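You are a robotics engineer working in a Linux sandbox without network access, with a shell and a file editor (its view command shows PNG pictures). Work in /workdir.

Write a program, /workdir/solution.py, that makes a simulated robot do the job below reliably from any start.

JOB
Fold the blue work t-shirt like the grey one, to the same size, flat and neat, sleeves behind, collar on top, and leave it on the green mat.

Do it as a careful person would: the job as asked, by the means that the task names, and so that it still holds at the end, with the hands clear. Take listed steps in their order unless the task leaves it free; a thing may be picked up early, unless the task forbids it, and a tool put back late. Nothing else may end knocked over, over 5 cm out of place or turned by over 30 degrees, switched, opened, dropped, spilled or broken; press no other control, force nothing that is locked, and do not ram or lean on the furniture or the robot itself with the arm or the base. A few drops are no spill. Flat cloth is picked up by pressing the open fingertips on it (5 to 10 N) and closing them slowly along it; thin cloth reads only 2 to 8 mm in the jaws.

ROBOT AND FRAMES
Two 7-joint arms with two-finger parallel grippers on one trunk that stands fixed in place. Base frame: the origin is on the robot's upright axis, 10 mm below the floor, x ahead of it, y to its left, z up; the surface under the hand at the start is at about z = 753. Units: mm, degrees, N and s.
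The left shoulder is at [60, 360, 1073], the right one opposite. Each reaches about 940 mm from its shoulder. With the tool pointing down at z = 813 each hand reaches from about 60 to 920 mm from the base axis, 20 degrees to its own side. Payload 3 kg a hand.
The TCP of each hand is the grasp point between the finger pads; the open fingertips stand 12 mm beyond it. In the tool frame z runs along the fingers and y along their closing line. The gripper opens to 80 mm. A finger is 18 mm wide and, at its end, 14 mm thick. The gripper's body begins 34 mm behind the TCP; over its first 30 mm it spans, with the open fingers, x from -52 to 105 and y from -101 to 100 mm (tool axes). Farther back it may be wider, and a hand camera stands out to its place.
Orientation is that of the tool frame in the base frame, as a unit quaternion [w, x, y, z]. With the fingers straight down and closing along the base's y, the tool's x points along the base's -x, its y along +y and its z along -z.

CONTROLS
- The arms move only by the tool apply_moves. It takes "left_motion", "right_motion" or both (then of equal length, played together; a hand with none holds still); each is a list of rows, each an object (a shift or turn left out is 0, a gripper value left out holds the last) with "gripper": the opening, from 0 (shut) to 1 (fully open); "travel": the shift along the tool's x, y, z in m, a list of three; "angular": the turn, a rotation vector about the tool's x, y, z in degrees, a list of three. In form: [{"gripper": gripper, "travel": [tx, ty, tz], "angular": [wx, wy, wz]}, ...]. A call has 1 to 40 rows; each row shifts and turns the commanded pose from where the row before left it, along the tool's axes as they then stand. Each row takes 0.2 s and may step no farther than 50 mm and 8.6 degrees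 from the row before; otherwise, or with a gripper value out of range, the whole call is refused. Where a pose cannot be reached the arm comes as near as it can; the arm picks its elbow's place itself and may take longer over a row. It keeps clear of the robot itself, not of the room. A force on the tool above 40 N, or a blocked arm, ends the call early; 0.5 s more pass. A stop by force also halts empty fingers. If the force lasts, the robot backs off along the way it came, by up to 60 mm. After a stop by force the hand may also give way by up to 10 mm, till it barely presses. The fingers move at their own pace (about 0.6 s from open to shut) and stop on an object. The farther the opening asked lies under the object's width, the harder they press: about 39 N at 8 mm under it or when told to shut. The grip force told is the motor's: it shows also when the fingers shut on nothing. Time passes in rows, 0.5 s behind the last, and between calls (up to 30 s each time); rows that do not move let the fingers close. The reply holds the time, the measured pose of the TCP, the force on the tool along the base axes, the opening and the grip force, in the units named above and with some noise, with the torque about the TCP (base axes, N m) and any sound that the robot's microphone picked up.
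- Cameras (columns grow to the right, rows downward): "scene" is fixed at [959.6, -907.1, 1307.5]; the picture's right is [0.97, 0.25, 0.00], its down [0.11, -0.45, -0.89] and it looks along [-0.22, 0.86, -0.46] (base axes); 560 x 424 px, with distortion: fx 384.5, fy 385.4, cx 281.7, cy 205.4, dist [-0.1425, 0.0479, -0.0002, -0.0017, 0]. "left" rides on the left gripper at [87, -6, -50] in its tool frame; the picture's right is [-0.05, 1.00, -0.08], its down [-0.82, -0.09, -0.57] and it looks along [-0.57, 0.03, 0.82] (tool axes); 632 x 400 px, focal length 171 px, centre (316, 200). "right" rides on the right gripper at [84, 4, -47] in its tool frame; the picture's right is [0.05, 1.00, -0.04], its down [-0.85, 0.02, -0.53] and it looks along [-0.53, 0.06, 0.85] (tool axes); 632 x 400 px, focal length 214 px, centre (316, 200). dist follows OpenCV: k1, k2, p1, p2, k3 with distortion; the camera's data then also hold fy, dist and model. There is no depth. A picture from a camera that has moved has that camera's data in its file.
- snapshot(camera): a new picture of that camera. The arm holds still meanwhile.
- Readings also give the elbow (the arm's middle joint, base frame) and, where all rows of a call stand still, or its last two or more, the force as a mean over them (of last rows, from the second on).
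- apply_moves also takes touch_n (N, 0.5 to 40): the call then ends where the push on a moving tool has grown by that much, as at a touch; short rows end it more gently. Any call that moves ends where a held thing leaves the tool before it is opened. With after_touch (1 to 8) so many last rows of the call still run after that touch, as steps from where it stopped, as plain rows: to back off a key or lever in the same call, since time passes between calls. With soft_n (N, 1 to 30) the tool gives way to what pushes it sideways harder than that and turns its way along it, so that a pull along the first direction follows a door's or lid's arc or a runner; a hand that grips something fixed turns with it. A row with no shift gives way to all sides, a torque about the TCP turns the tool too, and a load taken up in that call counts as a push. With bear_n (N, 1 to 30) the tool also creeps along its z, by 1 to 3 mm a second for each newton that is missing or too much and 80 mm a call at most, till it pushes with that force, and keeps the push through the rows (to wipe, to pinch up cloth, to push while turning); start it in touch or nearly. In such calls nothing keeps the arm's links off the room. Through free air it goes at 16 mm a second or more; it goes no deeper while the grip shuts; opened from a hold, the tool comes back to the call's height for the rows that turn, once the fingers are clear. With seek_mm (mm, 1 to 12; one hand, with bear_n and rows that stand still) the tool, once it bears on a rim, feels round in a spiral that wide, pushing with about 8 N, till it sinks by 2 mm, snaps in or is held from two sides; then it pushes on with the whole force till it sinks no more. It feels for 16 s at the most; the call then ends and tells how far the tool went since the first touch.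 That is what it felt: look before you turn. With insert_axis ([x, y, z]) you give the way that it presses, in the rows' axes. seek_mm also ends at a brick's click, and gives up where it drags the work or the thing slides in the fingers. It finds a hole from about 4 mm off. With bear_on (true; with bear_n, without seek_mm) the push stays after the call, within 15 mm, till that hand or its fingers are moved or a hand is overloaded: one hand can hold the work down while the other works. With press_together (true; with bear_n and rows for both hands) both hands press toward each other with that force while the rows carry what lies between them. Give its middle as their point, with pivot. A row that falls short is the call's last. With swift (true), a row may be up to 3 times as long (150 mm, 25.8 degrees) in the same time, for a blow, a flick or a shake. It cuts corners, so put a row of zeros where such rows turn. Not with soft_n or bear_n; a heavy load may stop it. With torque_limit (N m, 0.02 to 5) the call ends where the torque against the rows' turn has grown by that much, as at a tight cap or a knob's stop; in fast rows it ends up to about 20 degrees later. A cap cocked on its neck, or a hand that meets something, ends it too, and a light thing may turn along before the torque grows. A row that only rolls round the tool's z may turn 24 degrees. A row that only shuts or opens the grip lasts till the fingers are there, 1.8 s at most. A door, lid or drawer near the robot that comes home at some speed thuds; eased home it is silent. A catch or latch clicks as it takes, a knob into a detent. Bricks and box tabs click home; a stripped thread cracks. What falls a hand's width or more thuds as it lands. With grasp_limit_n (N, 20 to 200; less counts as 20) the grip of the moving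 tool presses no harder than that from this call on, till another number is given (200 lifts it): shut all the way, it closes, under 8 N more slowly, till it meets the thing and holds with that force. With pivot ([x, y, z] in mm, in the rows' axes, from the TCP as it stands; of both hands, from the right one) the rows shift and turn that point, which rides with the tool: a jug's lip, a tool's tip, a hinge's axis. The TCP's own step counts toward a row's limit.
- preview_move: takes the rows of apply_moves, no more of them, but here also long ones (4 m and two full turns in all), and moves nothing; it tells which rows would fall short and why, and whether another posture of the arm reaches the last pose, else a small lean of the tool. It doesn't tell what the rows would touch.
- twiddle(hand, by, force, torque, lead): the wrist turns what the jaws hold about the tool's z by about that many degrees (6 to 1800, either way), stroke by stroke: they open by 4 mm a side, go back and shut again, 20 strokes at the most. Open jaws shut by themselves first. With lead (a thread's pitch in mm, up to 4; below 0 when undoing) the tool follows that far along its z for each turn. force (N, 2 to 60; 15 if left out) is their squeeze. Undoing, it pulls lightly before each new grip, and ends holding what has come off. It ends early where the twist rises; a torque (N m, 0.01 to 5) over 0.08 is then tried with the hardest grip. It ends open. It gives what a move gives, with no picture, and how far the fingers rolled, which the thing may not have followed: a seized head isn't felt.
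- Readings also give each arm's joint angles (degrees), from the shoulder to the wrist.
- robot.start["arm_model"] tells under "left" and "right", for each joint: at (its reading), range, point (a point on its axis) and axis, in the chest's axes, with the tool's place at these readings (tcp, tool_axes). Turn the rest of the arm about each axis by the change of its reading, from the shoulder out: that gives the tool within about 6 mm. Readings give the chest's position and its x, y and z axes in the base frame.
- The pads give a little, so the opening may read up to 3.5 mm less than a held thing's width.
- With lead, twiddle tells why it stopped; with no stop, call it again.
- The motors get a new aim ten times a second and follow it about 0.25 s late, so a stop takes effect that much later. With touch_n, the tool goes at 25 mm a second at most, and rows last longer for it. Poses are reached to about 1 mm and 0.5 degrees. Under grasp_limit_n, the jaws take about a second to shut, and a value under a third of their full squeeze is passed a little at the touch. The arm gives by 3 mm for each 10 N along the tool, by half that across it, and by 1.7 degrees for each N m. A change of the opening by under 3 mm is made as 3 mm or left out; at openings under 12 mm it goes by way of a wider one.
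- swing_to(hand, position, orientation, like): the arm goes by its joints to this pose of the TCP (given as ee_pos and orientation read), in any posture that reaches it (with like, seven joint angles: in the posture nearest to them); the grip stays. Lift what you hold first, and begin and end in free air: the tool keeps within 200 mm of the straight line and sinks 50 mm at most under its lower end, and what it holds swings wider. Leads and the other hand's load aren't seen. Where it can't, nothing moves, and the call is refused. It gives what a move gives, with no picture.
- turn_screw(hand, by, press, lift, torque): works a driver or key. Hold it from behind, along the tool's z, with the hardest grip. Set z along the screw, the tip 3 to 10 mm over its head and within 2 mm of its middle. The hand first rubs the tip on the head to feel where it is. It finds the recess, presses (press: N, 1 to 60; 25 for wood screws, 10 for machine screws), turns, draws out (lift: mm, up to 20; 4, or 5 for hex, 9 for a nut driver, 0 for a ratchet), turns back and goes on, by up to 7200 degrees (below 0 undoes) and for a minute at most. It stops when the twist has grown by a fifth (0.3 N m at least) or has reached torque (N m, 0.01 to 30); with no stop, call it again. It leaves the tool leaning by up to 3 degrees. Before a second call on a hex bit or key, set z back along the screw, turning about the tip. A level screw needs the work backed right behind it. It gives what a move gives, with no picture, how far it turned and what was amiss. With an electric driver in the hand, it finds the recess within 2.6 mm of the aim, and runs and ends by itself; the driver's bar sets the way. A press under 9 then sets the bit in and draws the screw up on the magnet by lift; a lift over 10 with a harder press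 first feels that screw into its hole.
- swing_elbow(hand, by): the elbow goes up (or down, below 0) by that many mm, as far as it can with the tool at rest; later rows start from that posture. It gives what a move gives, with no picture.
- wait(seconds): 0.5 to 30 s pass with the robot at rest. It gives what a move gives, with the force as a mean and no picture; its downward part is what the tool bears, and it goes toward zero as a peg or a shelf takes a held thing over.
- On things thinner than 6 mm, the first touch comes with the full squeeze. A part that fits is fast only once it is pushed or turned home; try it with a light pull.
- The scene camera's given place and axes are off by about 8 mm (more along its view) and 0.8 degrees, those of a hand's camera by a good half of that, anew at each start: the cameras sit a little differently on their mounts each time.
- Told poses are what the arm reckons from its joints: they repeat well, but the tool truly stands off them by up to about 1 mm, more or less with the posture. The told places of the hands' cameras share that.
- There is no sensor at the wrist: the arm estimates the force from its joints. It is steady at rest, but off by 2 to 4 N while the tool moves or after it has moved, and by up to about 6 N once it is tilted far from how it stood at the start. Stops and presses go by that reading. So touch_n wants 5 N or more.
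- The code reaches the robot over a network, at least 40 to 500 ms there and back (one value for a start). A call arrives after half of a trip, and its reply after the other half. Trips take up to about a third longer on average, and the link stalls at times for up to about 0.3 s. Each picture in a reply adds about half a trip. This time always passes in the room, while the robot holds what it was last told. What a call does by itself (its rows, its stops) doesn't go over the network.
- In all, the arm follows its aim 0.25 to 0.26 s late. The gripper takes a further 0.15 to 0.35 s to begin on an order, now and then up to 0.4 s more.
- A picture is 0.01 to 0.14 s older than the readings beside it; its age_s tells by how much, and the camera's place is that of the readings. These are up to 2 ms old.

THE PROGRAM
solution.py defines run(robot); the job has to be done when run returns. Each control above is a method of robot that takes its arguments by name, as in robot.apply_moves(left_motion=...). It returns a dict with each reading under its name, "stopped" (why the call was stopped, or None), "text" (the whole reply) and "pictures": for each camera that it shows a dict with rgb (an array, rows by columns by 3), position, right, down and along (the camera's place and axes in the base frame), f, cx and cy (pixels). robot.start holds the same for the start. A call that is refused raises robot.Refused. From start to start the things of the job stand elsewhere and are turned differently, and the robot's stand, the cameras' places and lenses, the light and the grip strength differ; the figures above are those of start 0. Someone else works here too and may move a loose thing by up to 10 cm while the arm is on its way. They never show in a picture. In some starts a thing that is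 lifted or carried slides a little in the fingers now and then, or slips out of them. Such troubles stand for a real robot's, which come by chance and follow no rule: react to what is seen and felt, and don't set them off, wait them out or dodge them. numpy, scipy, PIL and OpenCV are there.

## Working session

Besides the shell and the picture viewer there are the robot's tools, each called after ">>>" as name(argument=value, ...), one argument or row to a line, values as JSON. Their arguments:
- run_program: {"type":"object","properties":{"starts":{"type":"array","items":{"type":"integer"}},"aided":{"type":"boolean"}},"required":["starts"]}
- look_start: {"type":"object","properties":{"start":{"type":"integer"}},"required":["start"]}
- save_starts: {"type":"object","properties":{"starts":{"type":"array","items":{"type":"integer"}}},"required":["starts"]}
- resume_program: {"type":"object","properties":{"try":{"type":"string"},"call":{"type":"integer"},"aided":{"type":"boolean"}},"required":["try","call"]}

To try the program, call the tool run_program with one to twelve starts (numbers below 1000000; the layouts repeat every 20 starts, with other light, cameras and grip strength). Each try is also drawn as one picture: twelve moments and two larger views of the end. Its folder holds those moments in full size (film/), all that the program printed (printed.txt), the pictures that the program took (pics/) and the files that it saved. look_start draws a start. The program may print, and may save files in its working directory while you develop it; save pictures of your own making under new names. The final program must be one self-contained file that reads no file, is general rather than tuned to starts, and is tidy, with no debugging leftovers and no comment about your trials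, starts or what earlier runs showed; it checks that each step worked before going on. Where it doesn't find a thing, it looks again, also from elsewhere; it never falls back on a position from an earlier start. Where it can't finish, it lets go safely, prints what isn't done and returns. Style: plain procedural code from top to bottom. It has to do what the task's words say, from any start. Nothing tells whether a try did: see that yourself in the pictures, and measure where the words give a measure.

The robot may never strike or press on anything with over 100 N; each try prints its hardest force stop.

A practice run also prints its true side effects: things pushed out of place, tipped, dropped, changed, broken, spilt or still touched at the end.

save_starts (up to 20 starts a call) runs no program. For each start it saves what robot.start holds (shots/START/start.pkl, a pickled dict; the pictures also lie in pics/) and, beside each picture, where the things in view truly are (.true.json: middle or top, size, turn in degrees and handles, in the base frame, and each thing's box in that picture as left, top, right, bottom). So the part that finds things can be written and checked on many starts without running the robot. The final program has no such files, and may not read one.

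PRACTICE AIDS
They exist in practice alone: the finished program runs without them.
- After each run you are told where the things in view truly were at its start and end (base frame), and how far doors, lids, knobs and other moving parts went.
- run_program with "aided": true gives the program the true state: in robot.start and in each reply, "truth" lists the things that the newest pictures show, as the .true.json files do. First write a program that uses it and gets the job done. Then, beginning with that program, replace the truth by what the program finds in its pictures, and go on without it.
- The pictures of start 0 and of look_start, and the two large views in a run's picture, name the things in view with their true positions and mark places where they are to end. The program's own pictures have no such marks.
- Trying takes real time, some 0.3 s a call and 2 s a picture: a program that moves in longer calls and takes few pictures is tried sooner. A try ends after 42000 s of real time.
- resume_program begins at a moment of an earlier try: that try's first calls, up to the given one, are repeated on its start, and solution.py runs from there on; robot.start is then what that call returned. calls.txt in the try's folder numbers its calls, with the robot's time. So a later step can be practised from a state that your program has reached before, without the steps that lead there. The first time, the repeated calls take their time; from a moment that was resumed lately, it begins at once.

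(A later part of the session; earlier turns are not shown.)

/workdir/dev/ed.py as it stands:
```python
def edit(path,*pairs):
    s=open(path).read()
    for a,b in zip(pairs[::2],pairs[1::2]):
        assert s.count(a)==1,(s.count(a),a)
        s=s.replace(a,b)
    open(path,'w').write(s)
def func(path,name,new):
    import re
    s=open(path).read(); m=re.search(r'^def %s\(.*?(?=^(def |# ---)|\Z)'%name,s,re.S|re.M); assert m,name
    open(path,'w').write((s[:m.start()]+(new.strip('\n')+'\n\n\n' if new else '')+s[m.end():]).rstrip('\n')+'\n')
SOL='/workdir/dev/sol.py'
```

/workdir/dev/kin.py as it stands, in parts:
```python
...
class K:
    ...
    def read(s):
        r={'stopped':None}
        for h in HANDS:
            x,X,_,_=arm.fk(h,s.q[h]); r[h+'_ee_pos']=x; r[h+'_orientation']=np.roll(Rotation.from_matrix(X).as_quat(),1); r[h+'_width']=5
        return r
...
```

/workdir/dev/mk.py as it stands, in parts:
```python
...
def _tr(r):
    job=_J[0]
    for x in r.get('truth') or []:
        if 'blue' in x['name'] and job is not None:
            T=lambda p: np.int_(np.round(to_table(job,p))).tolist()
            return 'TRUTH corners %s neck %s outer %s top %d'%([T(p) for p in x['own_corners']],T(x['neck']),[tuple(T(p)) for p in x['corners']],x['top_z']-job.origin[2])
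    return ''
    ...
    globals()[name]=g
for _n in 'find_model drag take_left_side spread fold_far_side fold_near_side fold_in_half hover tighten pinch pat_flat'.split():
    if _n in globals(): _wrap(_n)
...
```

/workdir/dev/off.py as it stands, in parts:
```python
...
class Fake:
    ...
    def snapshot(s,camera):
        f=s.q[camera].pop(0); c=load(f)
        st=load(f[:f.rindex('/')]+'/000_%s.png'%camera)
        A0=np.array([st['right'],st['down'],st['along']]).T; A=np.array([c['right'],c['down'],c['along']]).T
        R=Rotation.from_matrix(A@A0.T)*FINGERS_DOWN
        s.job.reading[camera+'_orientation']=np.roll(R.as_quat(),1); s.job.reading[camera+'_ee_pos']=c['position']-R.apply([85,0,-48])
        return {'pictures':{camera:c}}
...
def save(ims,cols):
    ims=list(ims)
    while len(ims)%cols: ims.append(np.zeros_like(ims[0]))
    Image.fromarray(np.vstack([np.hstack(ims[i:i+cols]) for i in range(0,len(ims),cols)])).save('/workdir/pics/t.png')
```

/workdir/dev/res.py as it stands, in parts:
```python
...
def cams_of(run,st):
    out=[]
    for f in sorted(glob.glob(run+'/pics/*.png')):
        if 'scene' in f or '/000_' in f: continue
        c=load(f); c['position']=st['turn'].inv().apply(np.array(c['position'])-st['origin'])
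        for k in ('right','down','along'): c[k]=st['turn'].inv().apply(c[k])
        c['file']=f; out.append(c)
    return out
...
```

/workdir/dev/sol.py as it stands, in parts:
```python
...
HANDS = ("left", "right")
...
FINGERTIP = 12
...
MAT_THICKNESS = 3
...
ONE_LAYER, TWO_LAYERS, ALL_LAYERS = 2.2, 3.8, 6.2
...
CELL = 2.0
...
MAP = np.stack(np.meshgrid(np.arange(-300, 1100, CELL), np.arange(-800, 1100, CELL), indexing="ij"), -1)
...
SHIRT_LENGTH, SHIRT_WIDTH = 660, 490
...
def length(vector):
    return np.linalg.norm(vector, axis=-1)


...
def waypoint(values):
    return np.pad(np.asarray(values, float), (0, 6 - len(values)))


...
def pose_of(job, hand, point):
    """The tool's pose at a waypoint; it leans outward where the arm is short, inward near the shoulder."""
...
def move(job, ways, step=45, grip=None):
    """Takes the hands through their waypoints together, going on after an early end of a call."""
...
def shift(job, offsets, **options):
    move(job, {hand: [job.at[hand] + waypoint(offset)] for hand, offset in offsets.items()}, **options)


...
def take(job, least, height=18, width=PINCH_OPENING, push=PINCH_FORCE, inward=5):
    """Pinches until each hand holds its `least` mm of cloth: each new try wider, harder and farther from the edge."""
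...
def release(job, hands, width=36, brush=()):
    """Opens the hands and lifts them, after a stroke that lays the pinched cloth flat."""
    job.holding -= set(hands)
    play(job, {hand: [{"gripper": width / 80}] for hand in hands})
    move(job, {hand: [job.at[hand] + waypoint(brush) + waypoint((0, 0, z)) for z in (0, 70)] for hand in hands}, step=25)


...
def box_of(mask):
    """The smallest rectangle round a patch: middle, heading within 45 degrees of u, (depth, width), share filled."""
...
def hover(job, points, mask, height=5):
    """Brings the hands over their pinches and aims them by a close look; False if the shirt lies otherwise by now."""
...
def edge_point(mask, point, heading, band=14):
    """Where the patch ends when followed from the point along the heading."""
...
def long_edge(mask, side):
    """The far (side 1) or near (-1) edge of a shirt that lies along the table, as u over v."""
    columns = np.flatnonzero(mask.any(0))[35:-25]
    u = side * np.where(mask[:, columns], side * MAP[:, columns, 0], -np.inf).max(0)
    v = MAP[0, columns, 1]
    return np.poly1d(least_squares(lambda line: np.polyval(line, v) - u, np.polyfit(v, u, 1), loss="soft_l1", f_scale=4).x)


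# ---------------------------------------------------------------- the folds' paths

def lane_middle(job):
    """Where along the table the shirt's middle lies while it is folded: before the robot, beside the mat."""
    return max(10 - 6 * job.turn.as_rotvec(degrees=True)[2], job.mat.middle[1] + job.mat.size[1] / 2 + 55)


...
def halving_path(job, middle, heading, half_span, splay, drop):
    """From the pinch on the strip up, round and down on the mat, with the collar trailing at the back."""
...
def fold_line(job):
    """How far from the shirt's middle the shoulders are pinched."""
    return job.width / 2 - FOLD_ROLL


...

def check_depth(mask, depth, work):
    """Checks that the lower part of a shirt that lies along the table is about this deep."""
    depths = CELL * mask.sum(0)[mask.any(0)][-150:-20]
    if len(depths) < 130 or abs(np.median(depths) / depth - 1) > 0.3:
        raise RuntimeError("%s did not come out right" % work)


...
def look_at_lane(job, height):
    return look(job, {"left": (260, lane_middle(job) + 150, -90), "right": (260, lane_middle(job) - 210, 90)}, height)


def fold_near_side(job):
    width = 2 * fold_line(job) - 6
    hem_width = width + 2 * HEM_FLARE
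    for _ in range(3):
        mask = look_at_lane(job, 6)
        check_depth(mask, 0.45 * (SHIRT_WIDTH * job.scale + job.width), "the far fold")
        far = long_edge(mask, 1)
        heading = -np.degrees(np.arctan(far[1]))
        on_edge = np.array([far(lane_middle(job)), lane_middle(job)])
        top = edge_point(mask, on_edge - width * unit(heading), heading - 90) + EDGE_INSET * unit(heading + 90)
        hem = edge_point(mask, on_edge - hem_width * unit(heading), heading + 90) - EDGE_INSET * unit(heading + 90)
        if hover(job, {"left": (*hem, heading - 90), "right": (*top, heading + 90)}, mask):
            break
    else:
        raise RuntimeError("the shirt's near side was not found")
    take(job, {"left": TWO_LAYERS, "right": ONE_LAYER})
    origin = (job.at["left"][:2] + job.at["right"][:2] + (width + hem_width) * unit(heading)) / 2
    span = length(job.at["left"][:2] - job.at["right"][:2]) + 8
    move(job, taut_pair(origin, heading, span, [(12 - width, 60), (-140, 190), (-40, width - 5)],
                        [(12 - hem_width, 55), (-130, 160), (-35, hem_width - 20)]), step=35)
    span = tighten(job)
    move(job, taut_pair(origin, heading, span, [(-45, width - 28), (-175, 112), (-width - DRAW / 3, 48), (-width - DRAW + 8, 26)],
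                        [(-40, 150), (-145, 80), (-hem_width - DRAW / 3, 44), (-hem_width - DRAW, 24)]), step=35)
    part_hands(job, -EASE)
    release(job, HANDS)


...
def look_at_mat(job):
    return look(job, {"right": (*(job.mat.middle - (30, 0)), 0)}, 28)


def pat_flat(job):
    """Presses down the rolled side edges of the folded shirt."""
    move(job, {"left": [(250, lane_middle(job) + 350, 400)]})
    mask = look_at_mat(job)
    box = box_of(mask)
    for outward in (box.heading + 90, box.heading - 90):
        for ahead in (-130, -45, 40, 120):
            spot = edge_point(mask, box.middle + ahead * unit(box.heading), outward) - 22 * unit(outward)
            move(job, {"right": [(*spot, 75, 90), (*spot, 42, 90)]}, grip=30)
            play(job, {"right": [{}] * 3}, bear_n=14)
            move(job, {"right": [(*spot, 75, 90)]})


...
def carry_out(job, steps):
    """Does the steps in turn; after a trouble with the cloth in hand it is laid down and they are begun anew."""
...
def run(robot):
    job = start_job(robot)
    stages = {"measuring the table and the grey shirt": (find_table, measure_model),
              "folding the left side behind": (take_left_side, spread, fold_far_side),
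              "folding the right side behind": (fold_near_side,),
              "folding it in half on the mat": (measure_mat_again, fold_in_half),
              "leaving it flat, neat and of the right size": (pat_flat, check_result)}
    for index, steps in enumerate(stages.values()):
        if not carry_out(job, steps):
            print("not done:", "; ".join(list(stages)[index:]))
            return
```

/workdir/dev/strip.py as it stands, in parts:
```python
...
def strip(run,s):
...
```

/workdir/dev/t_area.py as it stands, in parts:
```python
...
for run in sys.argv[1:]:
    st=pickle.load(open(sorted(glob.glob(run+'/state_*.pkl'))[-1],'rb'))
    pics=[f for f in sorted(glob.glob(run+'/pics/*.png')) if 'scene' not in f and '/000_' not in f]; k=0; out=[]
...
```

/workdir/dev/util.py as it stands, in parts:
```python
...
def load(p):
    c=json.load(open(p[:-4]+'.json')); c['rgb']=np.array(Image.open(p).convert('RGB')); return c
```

View /workdir/pics/t.png

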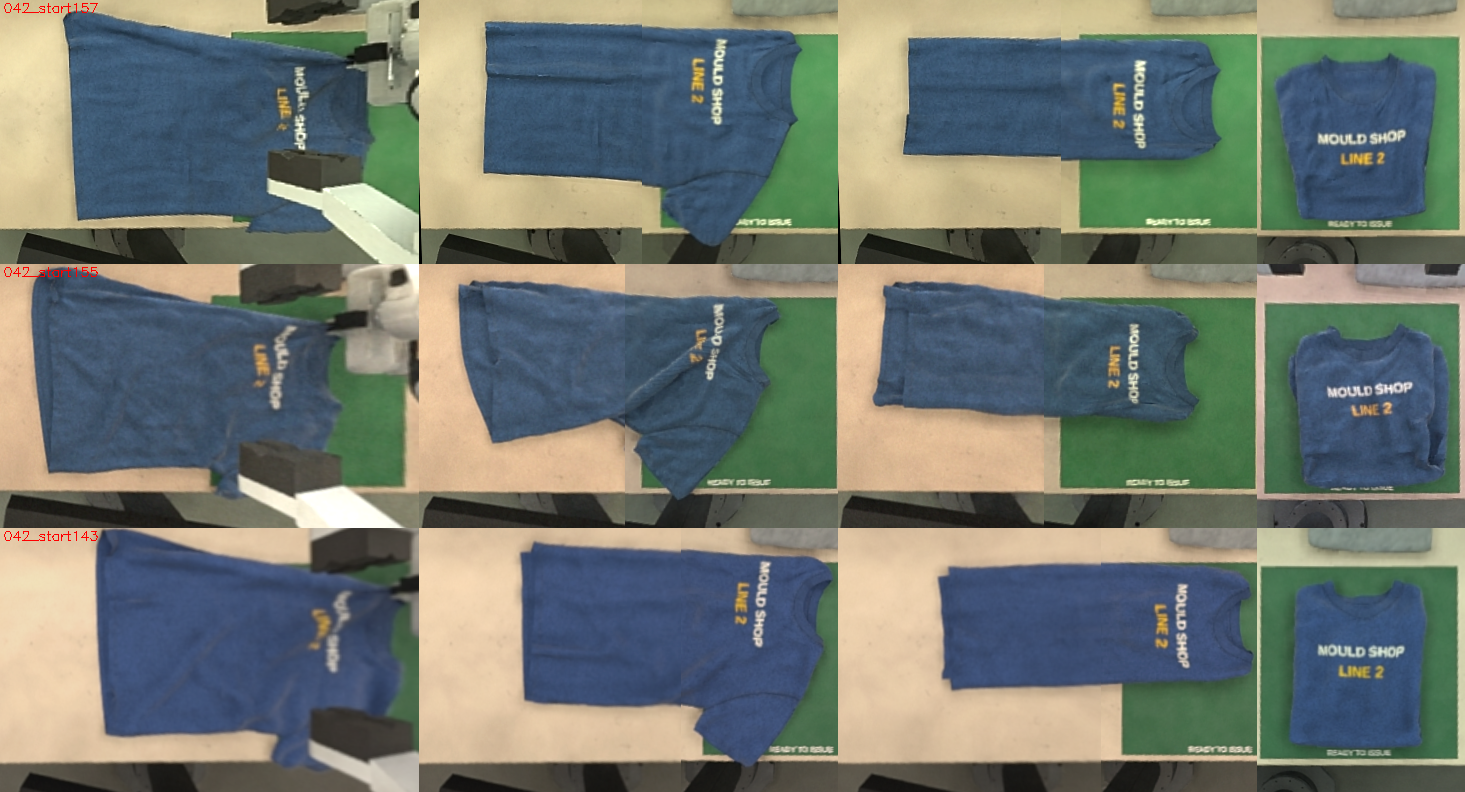

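```bash
cd /workdir/dev; cp sol.py sol_042.py; cat > /tmp/e.py <<'EOF'
from ed import *
edit(SOL,'''def pat_flat(job):
    """Presses down the rolled side edges of the folded shirt."""
    move(job, {"left": [(250, lane_middle(job) + 350, 400)]})
''','''def nudge(job, start, end):
    """Skims the mat with the right hand's open fingertips."""
    tips = [(x, y, FINGERTIP) for x in (-9, 9) for y in (-32, 32)]
    low = [(*spot, MAT_THICKNESS + 0.5 - pose_of(job, "right", waypoint((*spot, 20, 90)))[1].apply(tips)[:, 2].min(), 90)
           for spot in (start, end)]
    move(job, {"right": [(*start, 75, 90), (*start, 35, 90)]}, grip=36)
    move(job, {"right": [low[0], low[0], low[1], low[1], (*(0.75 * end + 0.25 * start), 26, 90)]}, step=10)
    shift(job, {"right": (0, 0, 50)})


def square_up(job):
    """Pushes in the parts of the side edges that stand out beyond the grey shirt's width."""
    move(job, {"left": [(250, lane_middle(job) + 350, 400)]})
    for _ in range(2):
        mask = look_at_mat(job)
        if box_of(mask).size[1] < 1.04 * job.width:
            break
        middle = MAP[mask].mean(0)
        ahead, aside = (MAP[mask] - middle).T
        for side in (1, -1):
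            for station in np.linspace(ahead.min() + 40, ahead.max() - 45, 5):
                reach = (side * aside)[abs(ahead - station) < 34].max()
                if reach > job.width / 2 + 4:
                    nudge(job, middle + (station, side * (reach + 24)), middle + (station, side * job.width / 2))


def pat_flat(job):
    """Presses down the rolled side edges of the folded shirt."""
''','(pat_flat, check_result)','(square_up, pat_flat, check_result)')
s=open('mk.py').read()
s=s.replace("pinch pat_flat'","pinch pat_flat square_up'")
open('mk.py','w').write(s)
EOF
PYTHONPATH=. python3 /tmp/e.py; grep pat_flat ../runs/042_start15[57]/log.txt; n=$(grep pat_flat ../runs/042_start157/log.txt | awk '{print $NF}'); python3 mk.py ../runs/042_start157/state_$n.pkl <<< "carry_out(job,(square_up,pat_flat,check_result))"
```

```text
../runs/042_start155/log.txt:pat_flat from call 146
../runs/042_start157/log.txt:pat_flat from call 121
```

>>> resume_program(
  try="042_start157",
  call=121,
  aided=true,
)

```text
start 157: the program ran to its end; ended at 362 s after 83 calls; force stops 0; side effects: none; picture: runs/043_start157/film.png
truly, at the start (base frame, mm): green mat top [587.0, -120.0, 734.0], turned -76.0 degrees; blue work t-shirt middle [524.0, 547.0, 735.0], its own corners (two of the hem, then the upper outer ends) [[289.0, 791.0, 733.0], [673.0, 487.0, 739.0], [765.0, 230.0, 732.0], [523.0, 912.0, 732.0]], the middle of its top edge [768.0, 615.0, 733.0], 75% lying open
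truly, at the end (base frame, mm): green mat top [587.0, -120.0, 734.0], turned -76.0 degrees; blue work t-shirt middle [568.0, -120.0, 745.0], its own corners (two of the hem, then the upper outer ends) [[698.0, -3.0, 740.0], [757.0, -189.0, 744.0], [652.0, -89.0, 746.0], [662.0, -75.0, 740.0]], the middle of its top edge [732.0, -78.0, 736.0], 30% lying open
folded shirt: 329 x 347 mm, grey one: 285 x 351 mm
trouble: the folded shirt has not the grey one's size
top 36
```

```bash
cd /workdir; sed 's/ j[-0-9,]*//g' runs/043_start157/log.txt | cut -c1-100 | sed -n 2,16p; cat > dev/seq.py <<'EOF'
"""all high looks at the mat of each run, in a row"""
from res import *
R=[]
for run in sys.argv[1:]:
    st=pickle.load(open(sorted(glob.glob(run+'/state_*.pkl'))[-1],'rb')); m=st['mat'].middle
    cs=[c for c in cams_of(run,st) if 'right' in c['file'] and c['position'][2]>480]
    cs=[c for c in cs if np.linalg.norm(c['position']-cs[-1]['position'])<8][-4:]; P=[]
    for c in cs:
        g=np.arange(240,-240,-1.5)
        X=np.stack([*np.meshgrid(m[0]+g,m[1]+g,indexing='ij'),np.full((320,320),25)],-1)-c['position']
        d=X@c['along']; im=cv2.remap(c['rgb'],(c['cx']+c['f']*(X@c['right'])/d).astype('f4'),(c['cy']+c['f']*(X@c['down'])/d).astype('f4'),cv2.INTER_CUBIC)
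        im=np.clip(im*(80/im[100:220,100:220].mean()),0,255).astype('u1'); cv2.putText(im,run.split('/')[-1],(3,12),0,0.45,(255,0,0)); P.append(im)
    R.append(P)
n=max(map(len,R))
Image.fromarray(np.vstack([np.hstack(P+[0*P[0]]*(n-len(P))) for P in R])).save('/workdir/pics/t.png')
EOF
python3 dev/seq.py runs/043_start157
```

```text
square_up from call 0
  1 t=234.9 l[250, 368, 400] F[2, -2, 0] w39.8/0
  2 t=237.1 r[197, -255, 491] F[0, -1, 0] w39.6/0
  3 snap right TRUTH corners [[373, -171, 10], [387, -374, 15], [307, -244, 15], [321, -234, 10]] ne
 look v -412.0 -76.0 48+332 42+334 40+334 42+338 118+246
  4 t=240.8 r[210, -63, 36] F[0, 0, 0] w35.6/0
  5 t=243.6 r[212, -97, 26] F[1, 1, -1] w35.6/0
  6 t=244.6 r[211, -97, 75] F[2, 0, -1] w35.6/0
  7 t=246.0 r[278, -54, 36] F[-1, 2, -1] w35.6/0
  8 t=249.1 r[277, -94, 26] F[0, -1, -1] w35.6/0
  9 t=250.1 r[278, -95, 76] F[1, 2, -1] w35.6/0
  10 t=251.5 r[343, -51, 35] F[0, 1, 0] w35.6/0
  11 t=254.5 r[343, -94, 26] F[-1, 1, 0] w35.6/0
  12 t=255.7 r[343, -92, 76] F[1, 0, -2] w35.6/0
  13 t=258.5 r[212, -431, 35] F[2, 2, 0] w35.6/0
```

View /workdir/pics/t.png

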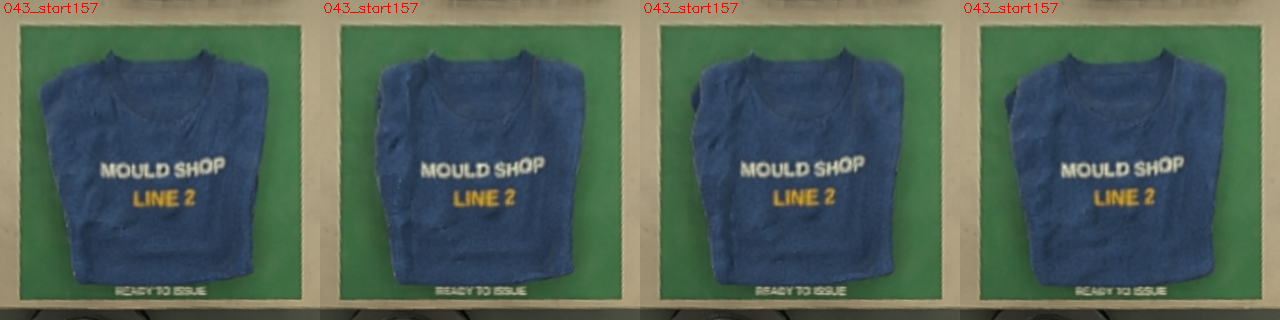

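```bash
cd /workdir; cat > dev/t_flare.py <<'EOF'
import glob,re,numpy as np
R=[]
tr=lambda s: np.array(re.findall(r'\[(-?\d+), (-?\d+), (-?\d+)\]',s),float)
for r in sorted(glob.glob('runs/03[46789]_*')+glob.glob('runs/04[0-2]_*')):
    t=open(r+'/printed.txt').read(); m=re.search(r'shirt: (\d+) x (\d+) mm, grey one: (\d+) x (\d+)',t)
    if not m: continue
    w,l,W,L=map(int,m.groups()); n=int(r[5:8])
    full=open(r+'/log.txt').read(); log=full[full.index('\nfold_in_half'):]
    i=log.index('look v'); ws=[int(x.split('+')[1]) for x in log[i:].split('\n')[0].split()[4:]]
    line=[x for x in log[:i].split('\n') if 'TRUTH' in x][-1]; P=tr(line); top=int(line.split()[-1])
    Q=tr([x for x in log.split('\n') if 'TRUTH' in x][-1])
    j=log.rindex(' -> pinch'); g=np.array(re.findall(r'w([\d.]+)/(\d+)',log[:j].strip().split('\n')[-1]),float)
    sp=full[full.index('\nfold_far_side'):]; hem=int(sp[sp.index('look v'):].split('\n')[0].split('+')[-1])
    top0=int([x for x in full[full.index('\ntake_left_side'):].split('\n') if 'TRUTH' in x][0].split()[-1])
    R.append([int(r.split('start')[1]),w-(W-(46 if n<38 else 58)),w,l,ws[0],ws[1],P[4,1]*-1+P[2:4,1].mean(),P[2,0]-P[3,0],Q[4,0]-Q[2:4,0].mean(),Q[2,1]-Q[3,1],top,top0,hem,P[:2,1].mean()-P[4,1],10*g[:,0].mean(),g[:,1].mean()])
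R=np.array(R); R=R[np.argsort(R[:,1])]
print('start flare w l s0 s1 tipdown tipcross tipdown2 tipcross2 top top0 hem len thick force')
for x in np.r_[R[:7],R[-14:]]: print(*np.int_(x))
print(len(R),R.mean(0).round().tolist()); print(np.corrcoef(R.T)[1].round(2).tolist())
EOF
python3 dev/t_flare.py; ls runs/042_start157/film; grep -n "t=2[0-3]" runs/042_start157/log.txt | tail -9 | sed 's/ j[-0-9,]*//g' | cut -c1-120
```

```text
start flare w l s0 s1 tipdown tipcross tipdown2 tipcross2 top top0 hem len thick force
62 36 278 360 252 256 122 151 93 23 29 16 458 648 70 26
51 37 278 352 252 252 132 132 80 -28 30 17 458 663 75 32
35 43 288 350 258 258 116 128 77 10 35 16 456 645 71 15
110 44 280 351 248 254 136 133 88 -31 38 16 450 638 71 31
41 45 282 350 236 254 124 156 84 58 33 17 450 641 62 31
64 47 293 390 260 268 113 114 90 -60 32 16 440 632 65 31
104 47 273 358 240 248 129 156 96 96 34 16 412 633 67 24
34 66 308 352 270 274 116 118 89 -19 33 16 442 654 59 31
50 67 305 346 248 254 139 146 91 3 33 16 436 625 62 18
76 67 302 349 252 256 118 111 78 -22 40 16 456 632 80 12
119 67 292 340 232 230 139 62 81 18 28 16 468 649 74 33
133 68 296 339 252 252 156 150 103 4 26 16 444 667 75 36
69 70 307 347 262 262 119 101 83 -88 34 17 420 608 77 12
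91 70 310 342 258 252 126 148 89 49 27 17 460 655 80 14
92 76 322 370 282 272 122 129 84 21 30 16 472 657 72 23
80 77 320 360 270 268 111 76 75 -165 45 16 404 617 54 24
98 78 311 345 238 248 134 152 86 43 29 17 452 641 75 12
78 80 324 368 262 264 117 141 75 20 39 17 450 626 64 21
131 84 313 357 250 246 132 124 70 49 35 17 450 644 69 20
157 117 344 347 258 258 139 126 72 -11 29 17 454 658 68 15
155 120 342 344 248 246 143 91 83 -90 46 16 442 622 73 16
59 [90.0, 60.0, 296.0, 352.0, 252.0, 256.0, 129.0, 123.0, 88.0, 7.0, 35.0, 17.0, 445.0, 641.0, 71.0, 22.0]
[0.41, 1.0, 0.86, -0.05, 0.12, -0.05, 0.2, -0.16, -0.27, -0.25, 0.09, 0.05, 0.02, -0.04, 0.04, -0.35]
00_0s.png
01_22s.png
02_47s.png
03_64s.png
04_85s.png
05_102s.png
06_118s.png
07_141s.png
08_172s.png
09_206s.png
10_244s.png
11_275s.png
170:  115 t=215.3 l[387, -1, 18] F[0, 0, 10] w6.2/13 r[226, 4, 18] F[-1, 1, 9] w7.6/16
171:  116 t=217.7 l[386, 0, 20] F[0, -1, 1] w6.0/14 r[224, 3, 19] F[2, 1, 0] w7.6/16
173:  117 t=223.4 l[436, -165, 397] F[0, -2, 0] w5.7/13 r[437, -346, 395] F[0, 3, -1] w6.6/14
174:  118 t=227.5 l[77, -166, 39] F[2, -4, 1] w5.7/13 r[79, -348, 34] F[2, 6, -1] w6.6/14
175:  119 t=229.2 l[77, -165, 38] F[1, -1, 2] w39.8/0 r[79, -349, 34] F[0, 2, 1] w39.6/0
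176:  120 t=230.6 l[79, -165, 105] F[1, 0, -1] w39.8/0 r[80, -348, 106] F[0, 1, 0] w39.6/0
177:  121 t=232.7 l[158, 75, 256] F[0, -2, 1] w39.8/0 r[208, -388, 258] F[1, -1, -3] w39.6/0
179:  122 t=234.9 l[251, 368, 400] F[2, -2, 0] w39.8/0
180:  123 t=237.9 r[197, -255, 491] F[0, 0, 0] w39.6/0
```

```bash
cd /workdir/dev; ls ../runs/042_start157/state_1*; cat > body_half.txt <<'EOF'
job.holding=set(HANDS)
for h in HANDS: job.at[h][2]=22
heading=job.at['right'][3]; splay=(job.at['left'][4],job.at['right'][4]); drop=job.length+11
line=job.at['left'][:2]-job.at['right'][:2]
globals()['HUNG_SPLAY']=(11,17)
def wid():
    r=job.robot.snapshot(camera='scene'); print(_tr(r)[6:])
for ways in halving_path(job,job.at['right'][:2]+line/2,heading,length(line)/2+9,splay,drop):
    for i in range(len(ways['left'])):
        move(job,{h:[ways[h][i]] for h in HANDS},step=35)
        if i: wid()
release(job,HANDS,40); shift(job,{"left":(80,240,150,40),"right":(130,-40,150,-40)}); wid()
globals()['_INJ']=1
EOF
f=$(ls ../runs/042_start157/state_11*.pkl | tail -1); python3 mk.py $f < body_half.txt
```

```text
../runs/042_start157/state_105.pkl
../runs/042_start157/state_109.pkl
../runs/042_start157/state_112.pkl
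../runs/042_start157/state_121.pkl
```

>>> resume_program(
  try="042_start157",
  call=116,
  aided=true,
)

```text
start 157: the program ran to its end; ended at 239 s after 20 calls; force stops 0; side effects: none; picture: runs/044_start157/film.png
truly, at the start (base frame, mm): green mat top [587.0, -120.0, 734.0], turned -76.0 degrees; blue work t-shirt middle [524.0, 547.0, 735.0], its own corners (two of the hem, then the upper outer ends) [[289.0, 791.0, 733.0], [673.0, 487.0, 739.0], [765.0, 230.0, 732.0], [523.0, 912.0, 732.0]], the middle of its top edge [768.0, 615.0, 733.0], 75% lying open
truly, at the end (base frame, mm): green mat top [587.0, -120.0, 734.0], turned -76.0 degrees; blue work t-shirt middle [570.0, -122.0, 747.0], its own corners (two of the hem, then the upper outer ends) [[702.0, -8.0, 741.0], [763.0, -199.0, 748.0], [659.0, -110.0, 749.0], [665.0, -79.0, 740.0]], the middle of its top edge [737.0, -83.0, 736.0], 30% lying open
corners [[355, 206, 2], [273, 224, 2], [368, -170, 10], [242, -182, 5]] neck [291, -303, 5] outer [(183, 232, 9), (188, -283, 20), (425, -285, 20), (445, 208, 6)] top 154
corners [[342, 12, 2], [272, 19, 2], [314, -87, 26], [306, -73, 13]] neck [305, -250, 5] outer [(186, 46, 2), (195, -235, 9), (427, -247, 17), (430, 27, 17)] top 273
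corners [[378, -124, 26], [211, -164, 5], [314, -146, 108], [328, -148, 95]] neck [333, -181, 26] outer [(410, -59, 73), (186, -138, 165), (220, -239, 47), (473, -158, 84)] top 360
corners [[352, -137, 73], [226, -279, 53], [312, -196, 153], [322, -187, 140]] neck [331, -206, 70] outer [(336, -67, 87), (192, -243, 95), (256, -321, 119), (449, -122, 138)] top 410
corners [[441, -187, 70], [436, -385, 51], [448, -259, 150], [449, -245, 137]] neck [467, -258, 68] outer [(499, -113, 132), (388, -143, 120), (389, -378, 64), (494, -392, 121)] top 409
corners [[415, -174, 9], [411, -383, 9], [358, -267, 12], [363, -237, 8]] neck [453, -252, 5] outer [(410, -77, 12), (236, -133, 84), (233, -396, 72), (438, -406, 14)] top 211
corners [[375, -179, 10], [388, -378, 17], [309, -267, 18], [321, -238, 10]] neck [391, -259, 5] outer [(346, -77, 17), (72, -128, 43), (74, -396, 38), (383, -404, 18)] top 50
corners [[375, -178, 10], [388, -378, 17], [309, -267, 18], [322, -238, 9]] neck [391, -259, 5] outer [(347, -77, 16), (57, -134, 34), (68, -395, 30), (382, -405, 17)] top 46
```

```bash
cd /workdir; cat > dev/scn.py <<'EOF'
import sys,glob,numpy as np
from PIL import Image
P=[]
for r in sys.argv[1:]:
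    for f in sorted(glob.glob(r+'/pics/*scene.png'))[-8:]:
        im=np.array(Image.open(f).convert('RGB').crop((100,90,340,330)).resize((400,400),Image.BICUBIC)).astype('f4'); P.append((255*(im/255)**0.7).astype('u1'))
while len(P)%4: P.append(0*P[0])
Image.fromarray(np.vstack([np.hstack(P[i:i+4]) for i in range(0,len(P),4)])).save('/workdir/pics/t.png')
EOF
python3 dev/scn.py runs/044_start157
```

```text
(no output)
```

View /workdir/pics/t.png

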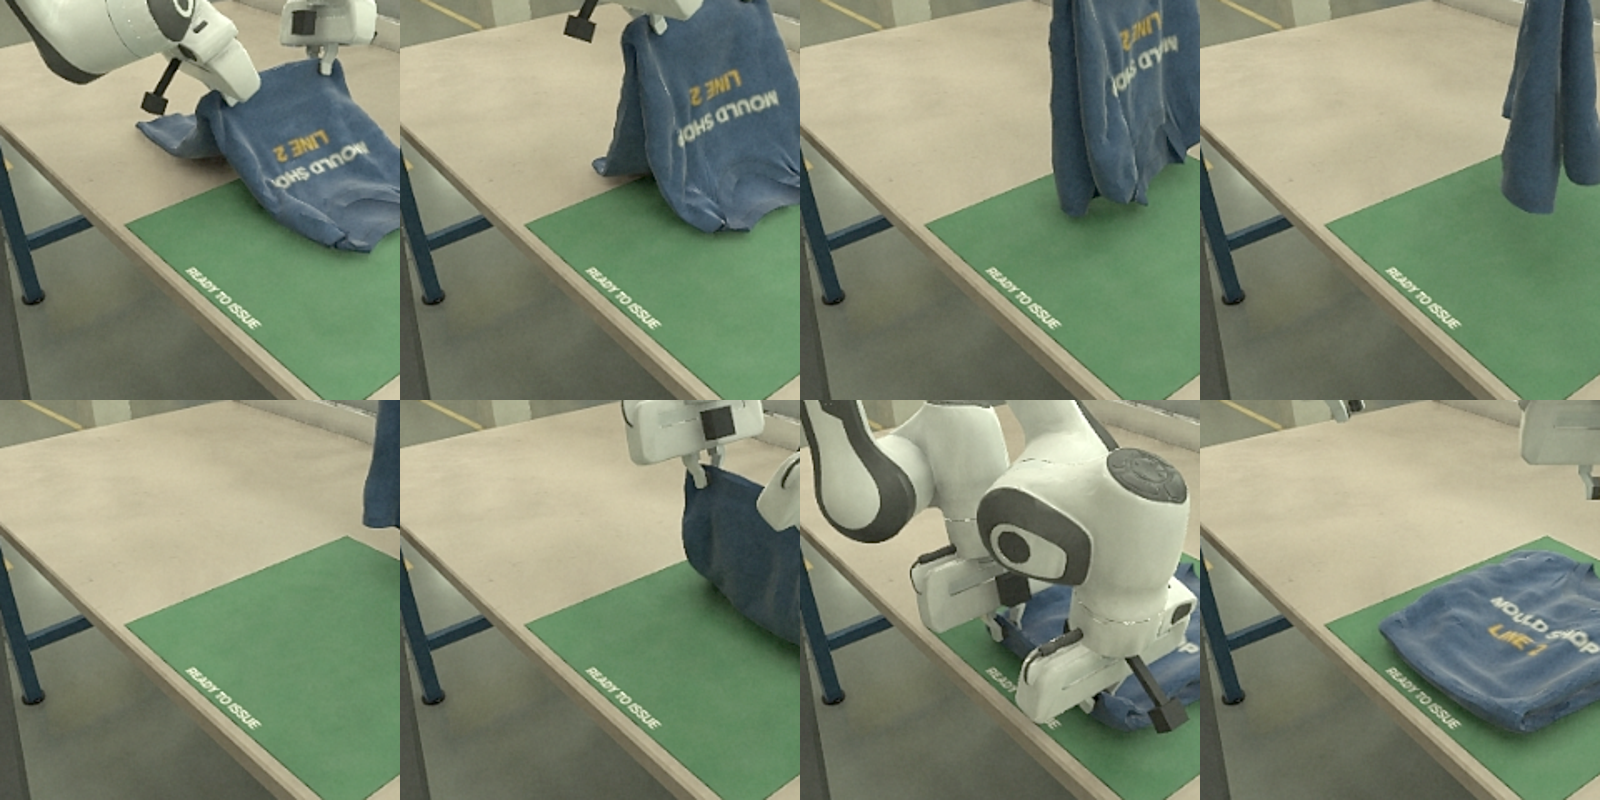

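```bash
cd /workdir/dev; cat > body_half.txt <<'EOF'
job.holding=set(HANDS)
for h in HANDS: job.at[h][2]=22
heading=job.at['right'][3]; splay=(job.at['left'][4],job.at['right'][4]); drop=job.length+11
line=job.at['left'][:2]-job.at['right'][:2]
def wid():
    job.robot.snapshot(camera='left'); r=job.robot.snapshot(camera='right'); print(_tr(r).split('neck')[-1])
mid=job.at['right'][:2]+line/2
lift,lay=halving_path(job,mid,heading,length(line)/2+9,splay,drop)
move(job,lift,step=35); move(job,{h:lay[h][:2] for h in HANDS},step=35); wid()
for sp,ds in (((24,30),9),((24,30),-15),((11,17),-8),((35,38),-25)):
    globals()['HUNG_SPLAY']=sp
    l2,y2=halving_path(job,mid,heading,length(line)/2+ds,splay,drop)
    move(job,{h:[y2[h][0],l2[h][-1],y2[h][0],y2[h][1]] for h in HANDS},step=35); print(sp,ds,end=' '); wid()
    move(job,{h:lay[h][2:] for h in HANDS},step=35); wid()
    if ds!=-25: move(job,{h:lay[h][1:2] for h in HANDS},step=35)
release(job,HANDS,40); shift(job,{"left":(80,240,150,40),"right":(130,-40,150,-40)})
move(job, {"left": [(250, lane_middle(job) + 350, 400)]}); carry_out(job,(pat_flat,check_result))
globals()['_INJ']=1
EOF
sed -i "s/globals()\['_INJ'\]=1/globals()['_INJ']=('x',)/" body_half.txt; python3 mk.py ../runs/042_start157/state_112.pkl < body_half.txt
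```

```text
(no output)
```

>>> resume_program(
  try="042_start157",
  call=116,
  aided=true,
)

```text
start 157: the program ran to its end; ended at 315 s after 63 calls; force stops 0; side effects: none; picture: runs/045_start157/film.png
truly, at the start (base frame, mm): green mat top [587.0, -120.0, 734.0], turned -76.0 degrees; blue work t-shirt middle [524.0, 547.0, 735.0], its own corners (two of the hem, then the upper outer ends) [[289.0, 791.0, 733.0], [673.0, 487.0, 739.0], [765.0, 230.0, 732.0], [523.0, 912.0, 732.0]], the middle of its top edge [768.0, 615.0, 733.0], 75% lying open
truly, at the end (base frame, mm): green mat top [587.0, -120.0, 734.0], turned -76.0 degrees; blue work t-shirt middle [568.0, -115.0, 748.0], its own corners (two of the hem, then the upper outer ends) [[712.0, -27.0, 746.0], [743.0, -143.0, 746.0], [650.0, -90.0, 752.0], [659.0, -80.0, 745.0]], the middle of its top edge [729.0, -75.0, 760.0], 28% lying open
 [453, -254, 5] outer [(424, -91, 19), (239, -132, 175), (240, -398, 60), (428, -408, 12)] top 211
(24, 30) 9  [446, -250, 6] outer [(404, -73, 5), (235, -140, 82), (244, -390, 71), (420, -403, 13)] top 212
 [391, -258, 6] outer [(346, -76, 18), (71, -128, 42), (76, -394, 39), (379, -404, 17)] top 50
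(24, 30) -15  [448, -264, 5] outer [(402, -88, 10), (240, -154, 89), (247, -366, 166), (458, -326, 9)] top 213
 [389, -251, 38] outer [(352, -82, 12), (70, -127, 42), (77, -393, 39), (365, -400, 15)] top 50
(11, 17) -8  [451, -263, 6] outer [(241, -142, 140), (239, -373, 139), (405, -418, 7), (410, -75, 4)] top 209
 [393, -260, 9] outer [(350, -74, 18), (69, -127, 39), (76, -393, 39), (361, -419, 18)] top 49
(35, 38) -25  [430, -254, 10] outer [(419, -103, 20), (240, -172, 166), (251, -356, 170), (471, -290, 6)] top 214
 [385, -250, 34] outer [(351, -80, 12), (71, -128, 41), (78, -393, 39), (369, -377, 10)] top 56
folded shirt: 298 x 354 mm, grey one: 285 x 351 mm
```

```bash
cd /workdir; python3 dev/seq.py runs/045_start157; grep -c "out of reach" runs/045_start157/log.txt; grep " t=" runs/045_start157/log.txt | sed -n '12,14p' | cut -c1-260; python3 - <<'EOF'
import glob,numpy as np
from PIL import Image
fs=sorted(glob.glob('runs/045_start157/pics/*right.png'))
a=Image.open('pics/t.png'); b=Image.open(fs[3]).convert('RGB').resize((506,320)); print(fs[3])
Image.fromarray(np.hstack([np.array(a),np.array(b)])).save('pics/t.png')
EOF
```

```text
0
  26 t=260.7 l[254, -198, 195] F[0, -1, 1] w5.3/12 j26,25,13,114,73,22,-106 r[254, -314, 195] F[1, 0, -1] w6.3/14 j38,28,-36,112,68,76,-138
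  29 t=263.1 l[80, -165, 37] F[2, -4, 2] w5.5/12 j63,33,-8,128,41,12,-60 r[78, -346, 37] F[1, 3, 0] w6.3/13 j57,26,-36,145,70,31,-147
  32 t=269.9 l[79, -165, 37] F[0, -1, 1] w40.5/0 j63,33,-8,128,41,12,-59 r[78, -347, 37] F[1, 0, 0] w40.3/0 j57,26,-36,145,70,31,-146
runs/045_start157/pics/159_right.png
```

View /workdir/pics/t.png

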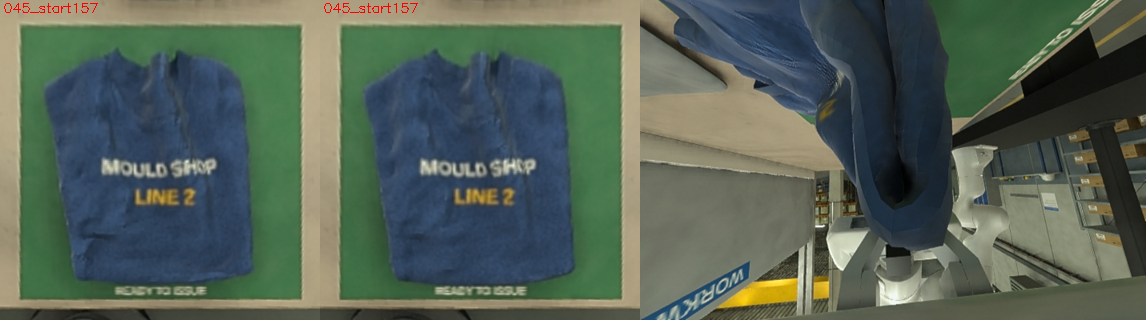

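```bash
cd /workdir; cat > dev/t_skew.py <<'EOF'
import glob,re,numpy as np
R=[]
for r in sorted(glob.glob('runs/03[46789]_*')+glob.glob('runs/04[0-2]_*')):
    t=open(r+'/printed.txt').read(); m=re.search(r'shirt: (\d+) x (\d+) mm, grey one: (\d+) x (\d+)',t)
    if not m: continue
    w,l,W,L=map(int,m.groups()); n=int(r[5:8]); full=open(r+'/log.txt').read(); i=full.index('\nfold_near_side')
    a=np.array(re.findall(r' r\[(-?\d+), (-?\d+)',full[:i])[-1],float); log=full[i:]
    h=log[log.index(' -> hover'):].split('\n')[0]; b=np.array(re.findall(r"'right': \[(-?[\d.]+), (-?[\d.]+)",h)[0],float)
    d=[int(x.split('+')[1]) for x in log[log.index('look v'):].split('\n')[0].split()[4:]]
    spans=[float(x) for x in re.findall(r'-> tighten ([\d.]+)',full)][-3:]
    R.append([int(r.split('start')[1]),w-(W-(46 if n<38 else 58)),b[1]-a[1],d[2],d[4],*spans])
R=np.array(R); R=R[np.argsort(R[:,2])]
print('start flare skew mid hem spans'); print(*[np.int_(x).tolist() for x in np.r_[R[:4],R[-12:],R[R[:,0]==157]]],sep='\n'); print(R.mean(0).round(),R.std(0).round(),np.corrcoef(R.T)[1].round(2),np.corrcoef(R.T)[2].round(2))
EOF
python3 dev/t_skew.py
```

```text
start flare skew mid hem spans
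[157, 117, -12, 336, 330, 644, 642, 674]
[32, 57, -11, 346, 348, 638, 637, 675]
[33, 54, -1, 330, 326, 633, 632, 660]
[133, 68, 0, 318, 318, 656, 641, 672]
[107, 51, 37, 338, 350, 658, 684, 664]
[65, 57, 38, 342, 330, 622, 679, 669]
[62, 36, 40, 344, 358, 653, 670, 645]
[109, 52, 40, 318, 314, 654, 667, 660]
[118, 65, 40, 330, 322, 646, 667, 648]
[99, 49, 42, 354, 342, 642, 666, 658]
[35, 43, 42, 338, 344, 641, 668, 647]
[37, 60, 43, 346, 342, 642, 677, 661]
[100, 65, 43, 340, 328, 645, 669, 663]
[66, 58, 46, 328, 322, 640, 674, 661]
[104, 47, 53, 320, 324, 655, 697, 655]
[64, 47, 58, 320, 318, 649, 686, 643]
[157, 117, -12, 336, 330, 644, 642, 674]
[ 90.  60.  25. 335. 335. 646. 666. 663.] [34. 15. 14. 16. 20. 11. 15. 12.] [ 0.41  1.   -0.27 -0.38 -0.45 -0.2  -0.18  0.32] [-0.11 -0.27  1.   -0.23 -0.21  0.22  0.66 -0.39]
```

```bash
cd /workdir; sed 's/np.argsort(R\[:,2\])/np.argsort(-R[:,3]-R[:,4])/; s/R\[:4\],R\[-12:\],R\[R\[:,0\]==157\]/R[:5],R[-14:]/' dev/t_skew.py > /tmp/t.py; cat >> /tmp/t.py <<'EOF'
print([(int(c[:,3:5].mean()),int(c[:,1].mean()),int(c[:,1].std())) for c in np.array_split(R,4)])
EOF
python3 /tmp/t.py | cut -c1-100 | paste - -; grep -H "fold_near_side" runs/042_start155/log.txt runs/037_start80/log.txt runs/036_start69/log.txt runs/042_start157/log.txt runs/040_start131/log.txt
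```

```text
start flare skew mid hem spans	[60, 53, 21, 354, 366, 663, 671, 657]
[48, 52, 24, 356, 358, 664, 678, 670]	[85, 57, 23, 356, 358, 643, 677, 667]
[140, 61, 16, 354, 358, 638, 679, 675]	[51, 37, 13, 348, 356, 654, 649, 647]
[112, 64, 9, 328, 326, 623, 658, 669]	[118, 65, 40, 330, 322, 646, 667, 648]
[66, 58, 46, 328, 322, 640, 674, 661]	[39, 56, 3, 334, 316, 635, 637, 659]
[120, 55, 27, 318, 326, 650, 688, 678]	[104, 47, 53, 320, 324, 655, 697, 655]
[64, 47, 58, 320, 318, 649, 686, 643]	[133, 68, 0, 318, 318, 656, 641, 672]
[98, 78, 34, 318, 316, 658, 656, 652]	[109, 52, 40, 318, 314, 654, 667, 660]
[90, 58, 21, 318, 300, 643, 698, 698]	[69, 70, 33, 312, 284, 649, 678, 686]
[80, 77, 34, 272, 268, 646, 681, 671]	[155, 120, 32, 276, 262, 630, 679, 676]
[ 90.  60.  25. 335. 335. 646. 666. 663.] [34. 15. 14. 16. 20. 11. 15. 12.] [ 0.41  1.   -0.27 -0.38	[(351, 55, 10), (341, 60, 11), (332, 60, 16), (311, 65, 17)]
runs/042_start155/log.txt:fold_near_side from call 95
runs/037_start80/log.txt:fold_near_side from call 59
runs/036_start69/log.txt:fold_near_side from call 69
runs/042_start157/log.txt:fold_near_side from call 85
runs/040_start131/log.txt:fold_near_side from call 58
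```

```bash
cd /workdir/dev; cp sol.py sol_square.py; cp sol_042.py sol.py; cat > /tmp/e.py <<'EOF'
from ed import *
func(SOL,'check_depth','')
edit(SOL,'''# ---------------------------------------------------------------- the folds' paths
''','''def body_depth(mask):
    """How deep the lower body of a shirt is that lies along the table; 0 if it does not lie at length."""
    depths = CELL * mask.sum(0)[mask.any(0)]
    return np.median(depths[-150:-20]) if len(depths) > 150 else 0


def check_depth(mask, depth, work):
    if abs(body_depth(mask) / depth - 1) > 0.3:
        raise RuntimeError("%s did not come out right" % work)


# ---------------------------------------------------------------- the folds' paths
''',
'''        check_depth(mask, 0.45 * (SHIRT_WIDTH * job.scale + job.width), "the far fold")
''','',
'''def fold_near_side(job):''','''def smooth_body(job):
    """Draws the near edge toward the front where the far fold has left a pleat in the body."""
    depth = 0.47 * SHIRT_WIDTH * job.scale + fold_line(job)
    mask = look_at_lane(job, 6)
    check_depth(mask, depth, "the far fold")
    if body_depth(mask) > 0.9 * depth:
        return
    far, hem = long_edge(mask, 1), MAP[mask][:, 1].max()
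    places = {"left": hem - 80, "right": hem - 330}
    points = {hand: (*(edge_point(mask, np.array([far(v), v]), 180) + (35, 0)), 0) for hand, v in places.items()}
    if hover(job, points, mask):
        take(job, dict.fromkeys(HANDS, ONE_LAYER), width=45)
        move(job, {hand: [job.at[hand] + waypoint((0, 0, 25)), (far(v) - depth + 30, v, 24)]
                   for hand, v in places.items()}, step=25)
        release(job, HANDS, 45)


def fold_near_side(job):''',
'(fold_near_side,)','(smooth_body, fold_near_side)')
s=open('mk.py').read()
s=s.replace("square_up'","smooth_body'")
open('mk.py','w').write(s)
EOF
PYTHONPATH=. python3 /tmp/e.py; echo "carry_out(job,(smooth_body,fold_near_side,measure_mat_again,fold_in_half,pat_flat,check_result))" > body_rest.txt; python3 mk.py ../runs/042_start155/state_095.pkl < body_rest.txt
```

```text
(no output)
```

>>> resume_program(
  try="042_start155",
  call=95,
  aided=true,
)

```text
start 155: the program ran to its end; ended at 303 s after 93 calls; force stops 0; side effects: none; picture: runs/046_start155/film.png
truly, at the start (base frame, mm): green mat top [519.0, -140.0, 736.0], turned -82.0 degrees; blue work t-shirt middle [497.0, 552.0, 736.0], its own corners (two of the hem, then the upper outer ends) [[312.0, 836.0, 735.0], [632.0, 465.0, 741.0], [674.0, 195.0, 734.0], [566.0, 911.0, 734.0]], the middle of its top edge [749.0, 573.0, 734.0], 75% lying open
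truly, at the end (base frame, mm): green mat top [519.0, -140.0, 736.0], turned -82.0 degrees; blue work t-shirt middle [488.0, -155.0, 749.0], its own corners (two of the hem, then the upper outer ends) [[584.0, 36.0, 737.0], [591.0, -260.0, 739.0], [588.0, -220.0, 747.0], [537.0, -72.0, 748.0]], the middle of its top edge [656.0, -109.0, 738.0], 31% lying open
folded shirt: 325 x 356 mm, grey one: 280 x 350 mm
trouble: the folded shirt has not the grey one's size
top 52
```

```bash
cd /workdir/dev; python3 mk.py ../runs/037_start80/state_059.pkl < body_rest.txt
```

```text
(no output)
```

>>> resume_program(
  try="037_start80",
  call=59,
  aided=true,
)

```text
start 80: the program ran to its end; ended at 265 s after 91 calls; force stops 0; side effects: none; picture: runs/047_start80/film.png
truly, at the start (base frame, mm): green mat top [629.0, -207.0, 753.0], turned -80.0 degrees; blue work t-shirt middle [614.0, 451.0, 753.0], its own corners (two of the hem, then the upper outer ends) [[423.0, 731.0, 752.0], [751.0, 367.0, 758.0], [799.0, 99.0, 751.0], [674.0, 812.0, 751.0]], the middle of its top edge [866.0, 478.0, 752.0], 75% lying open
truly, at the end (base frame, mm): green mat top [629.0, -207.0, 753.0], turned -80.0 degrees; blue work t-shirt middle [597.0, -206.0, 764.0], its own corners (two of the hem, then the upper outer ends) [[681.0, -52.0, 755.0], [754.0, -319.0, 754.0], [684.0, -266.0, 759.0], [696.0, -139.0, 756.0]], the middle of its top edge [758.0, -166.0, 755.0], 32% lying open
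folded shirt: 338 x 354 mm, grey one: 289 x 358 mm
trouble: the folded shirt has not the grey one's size
top 41
```

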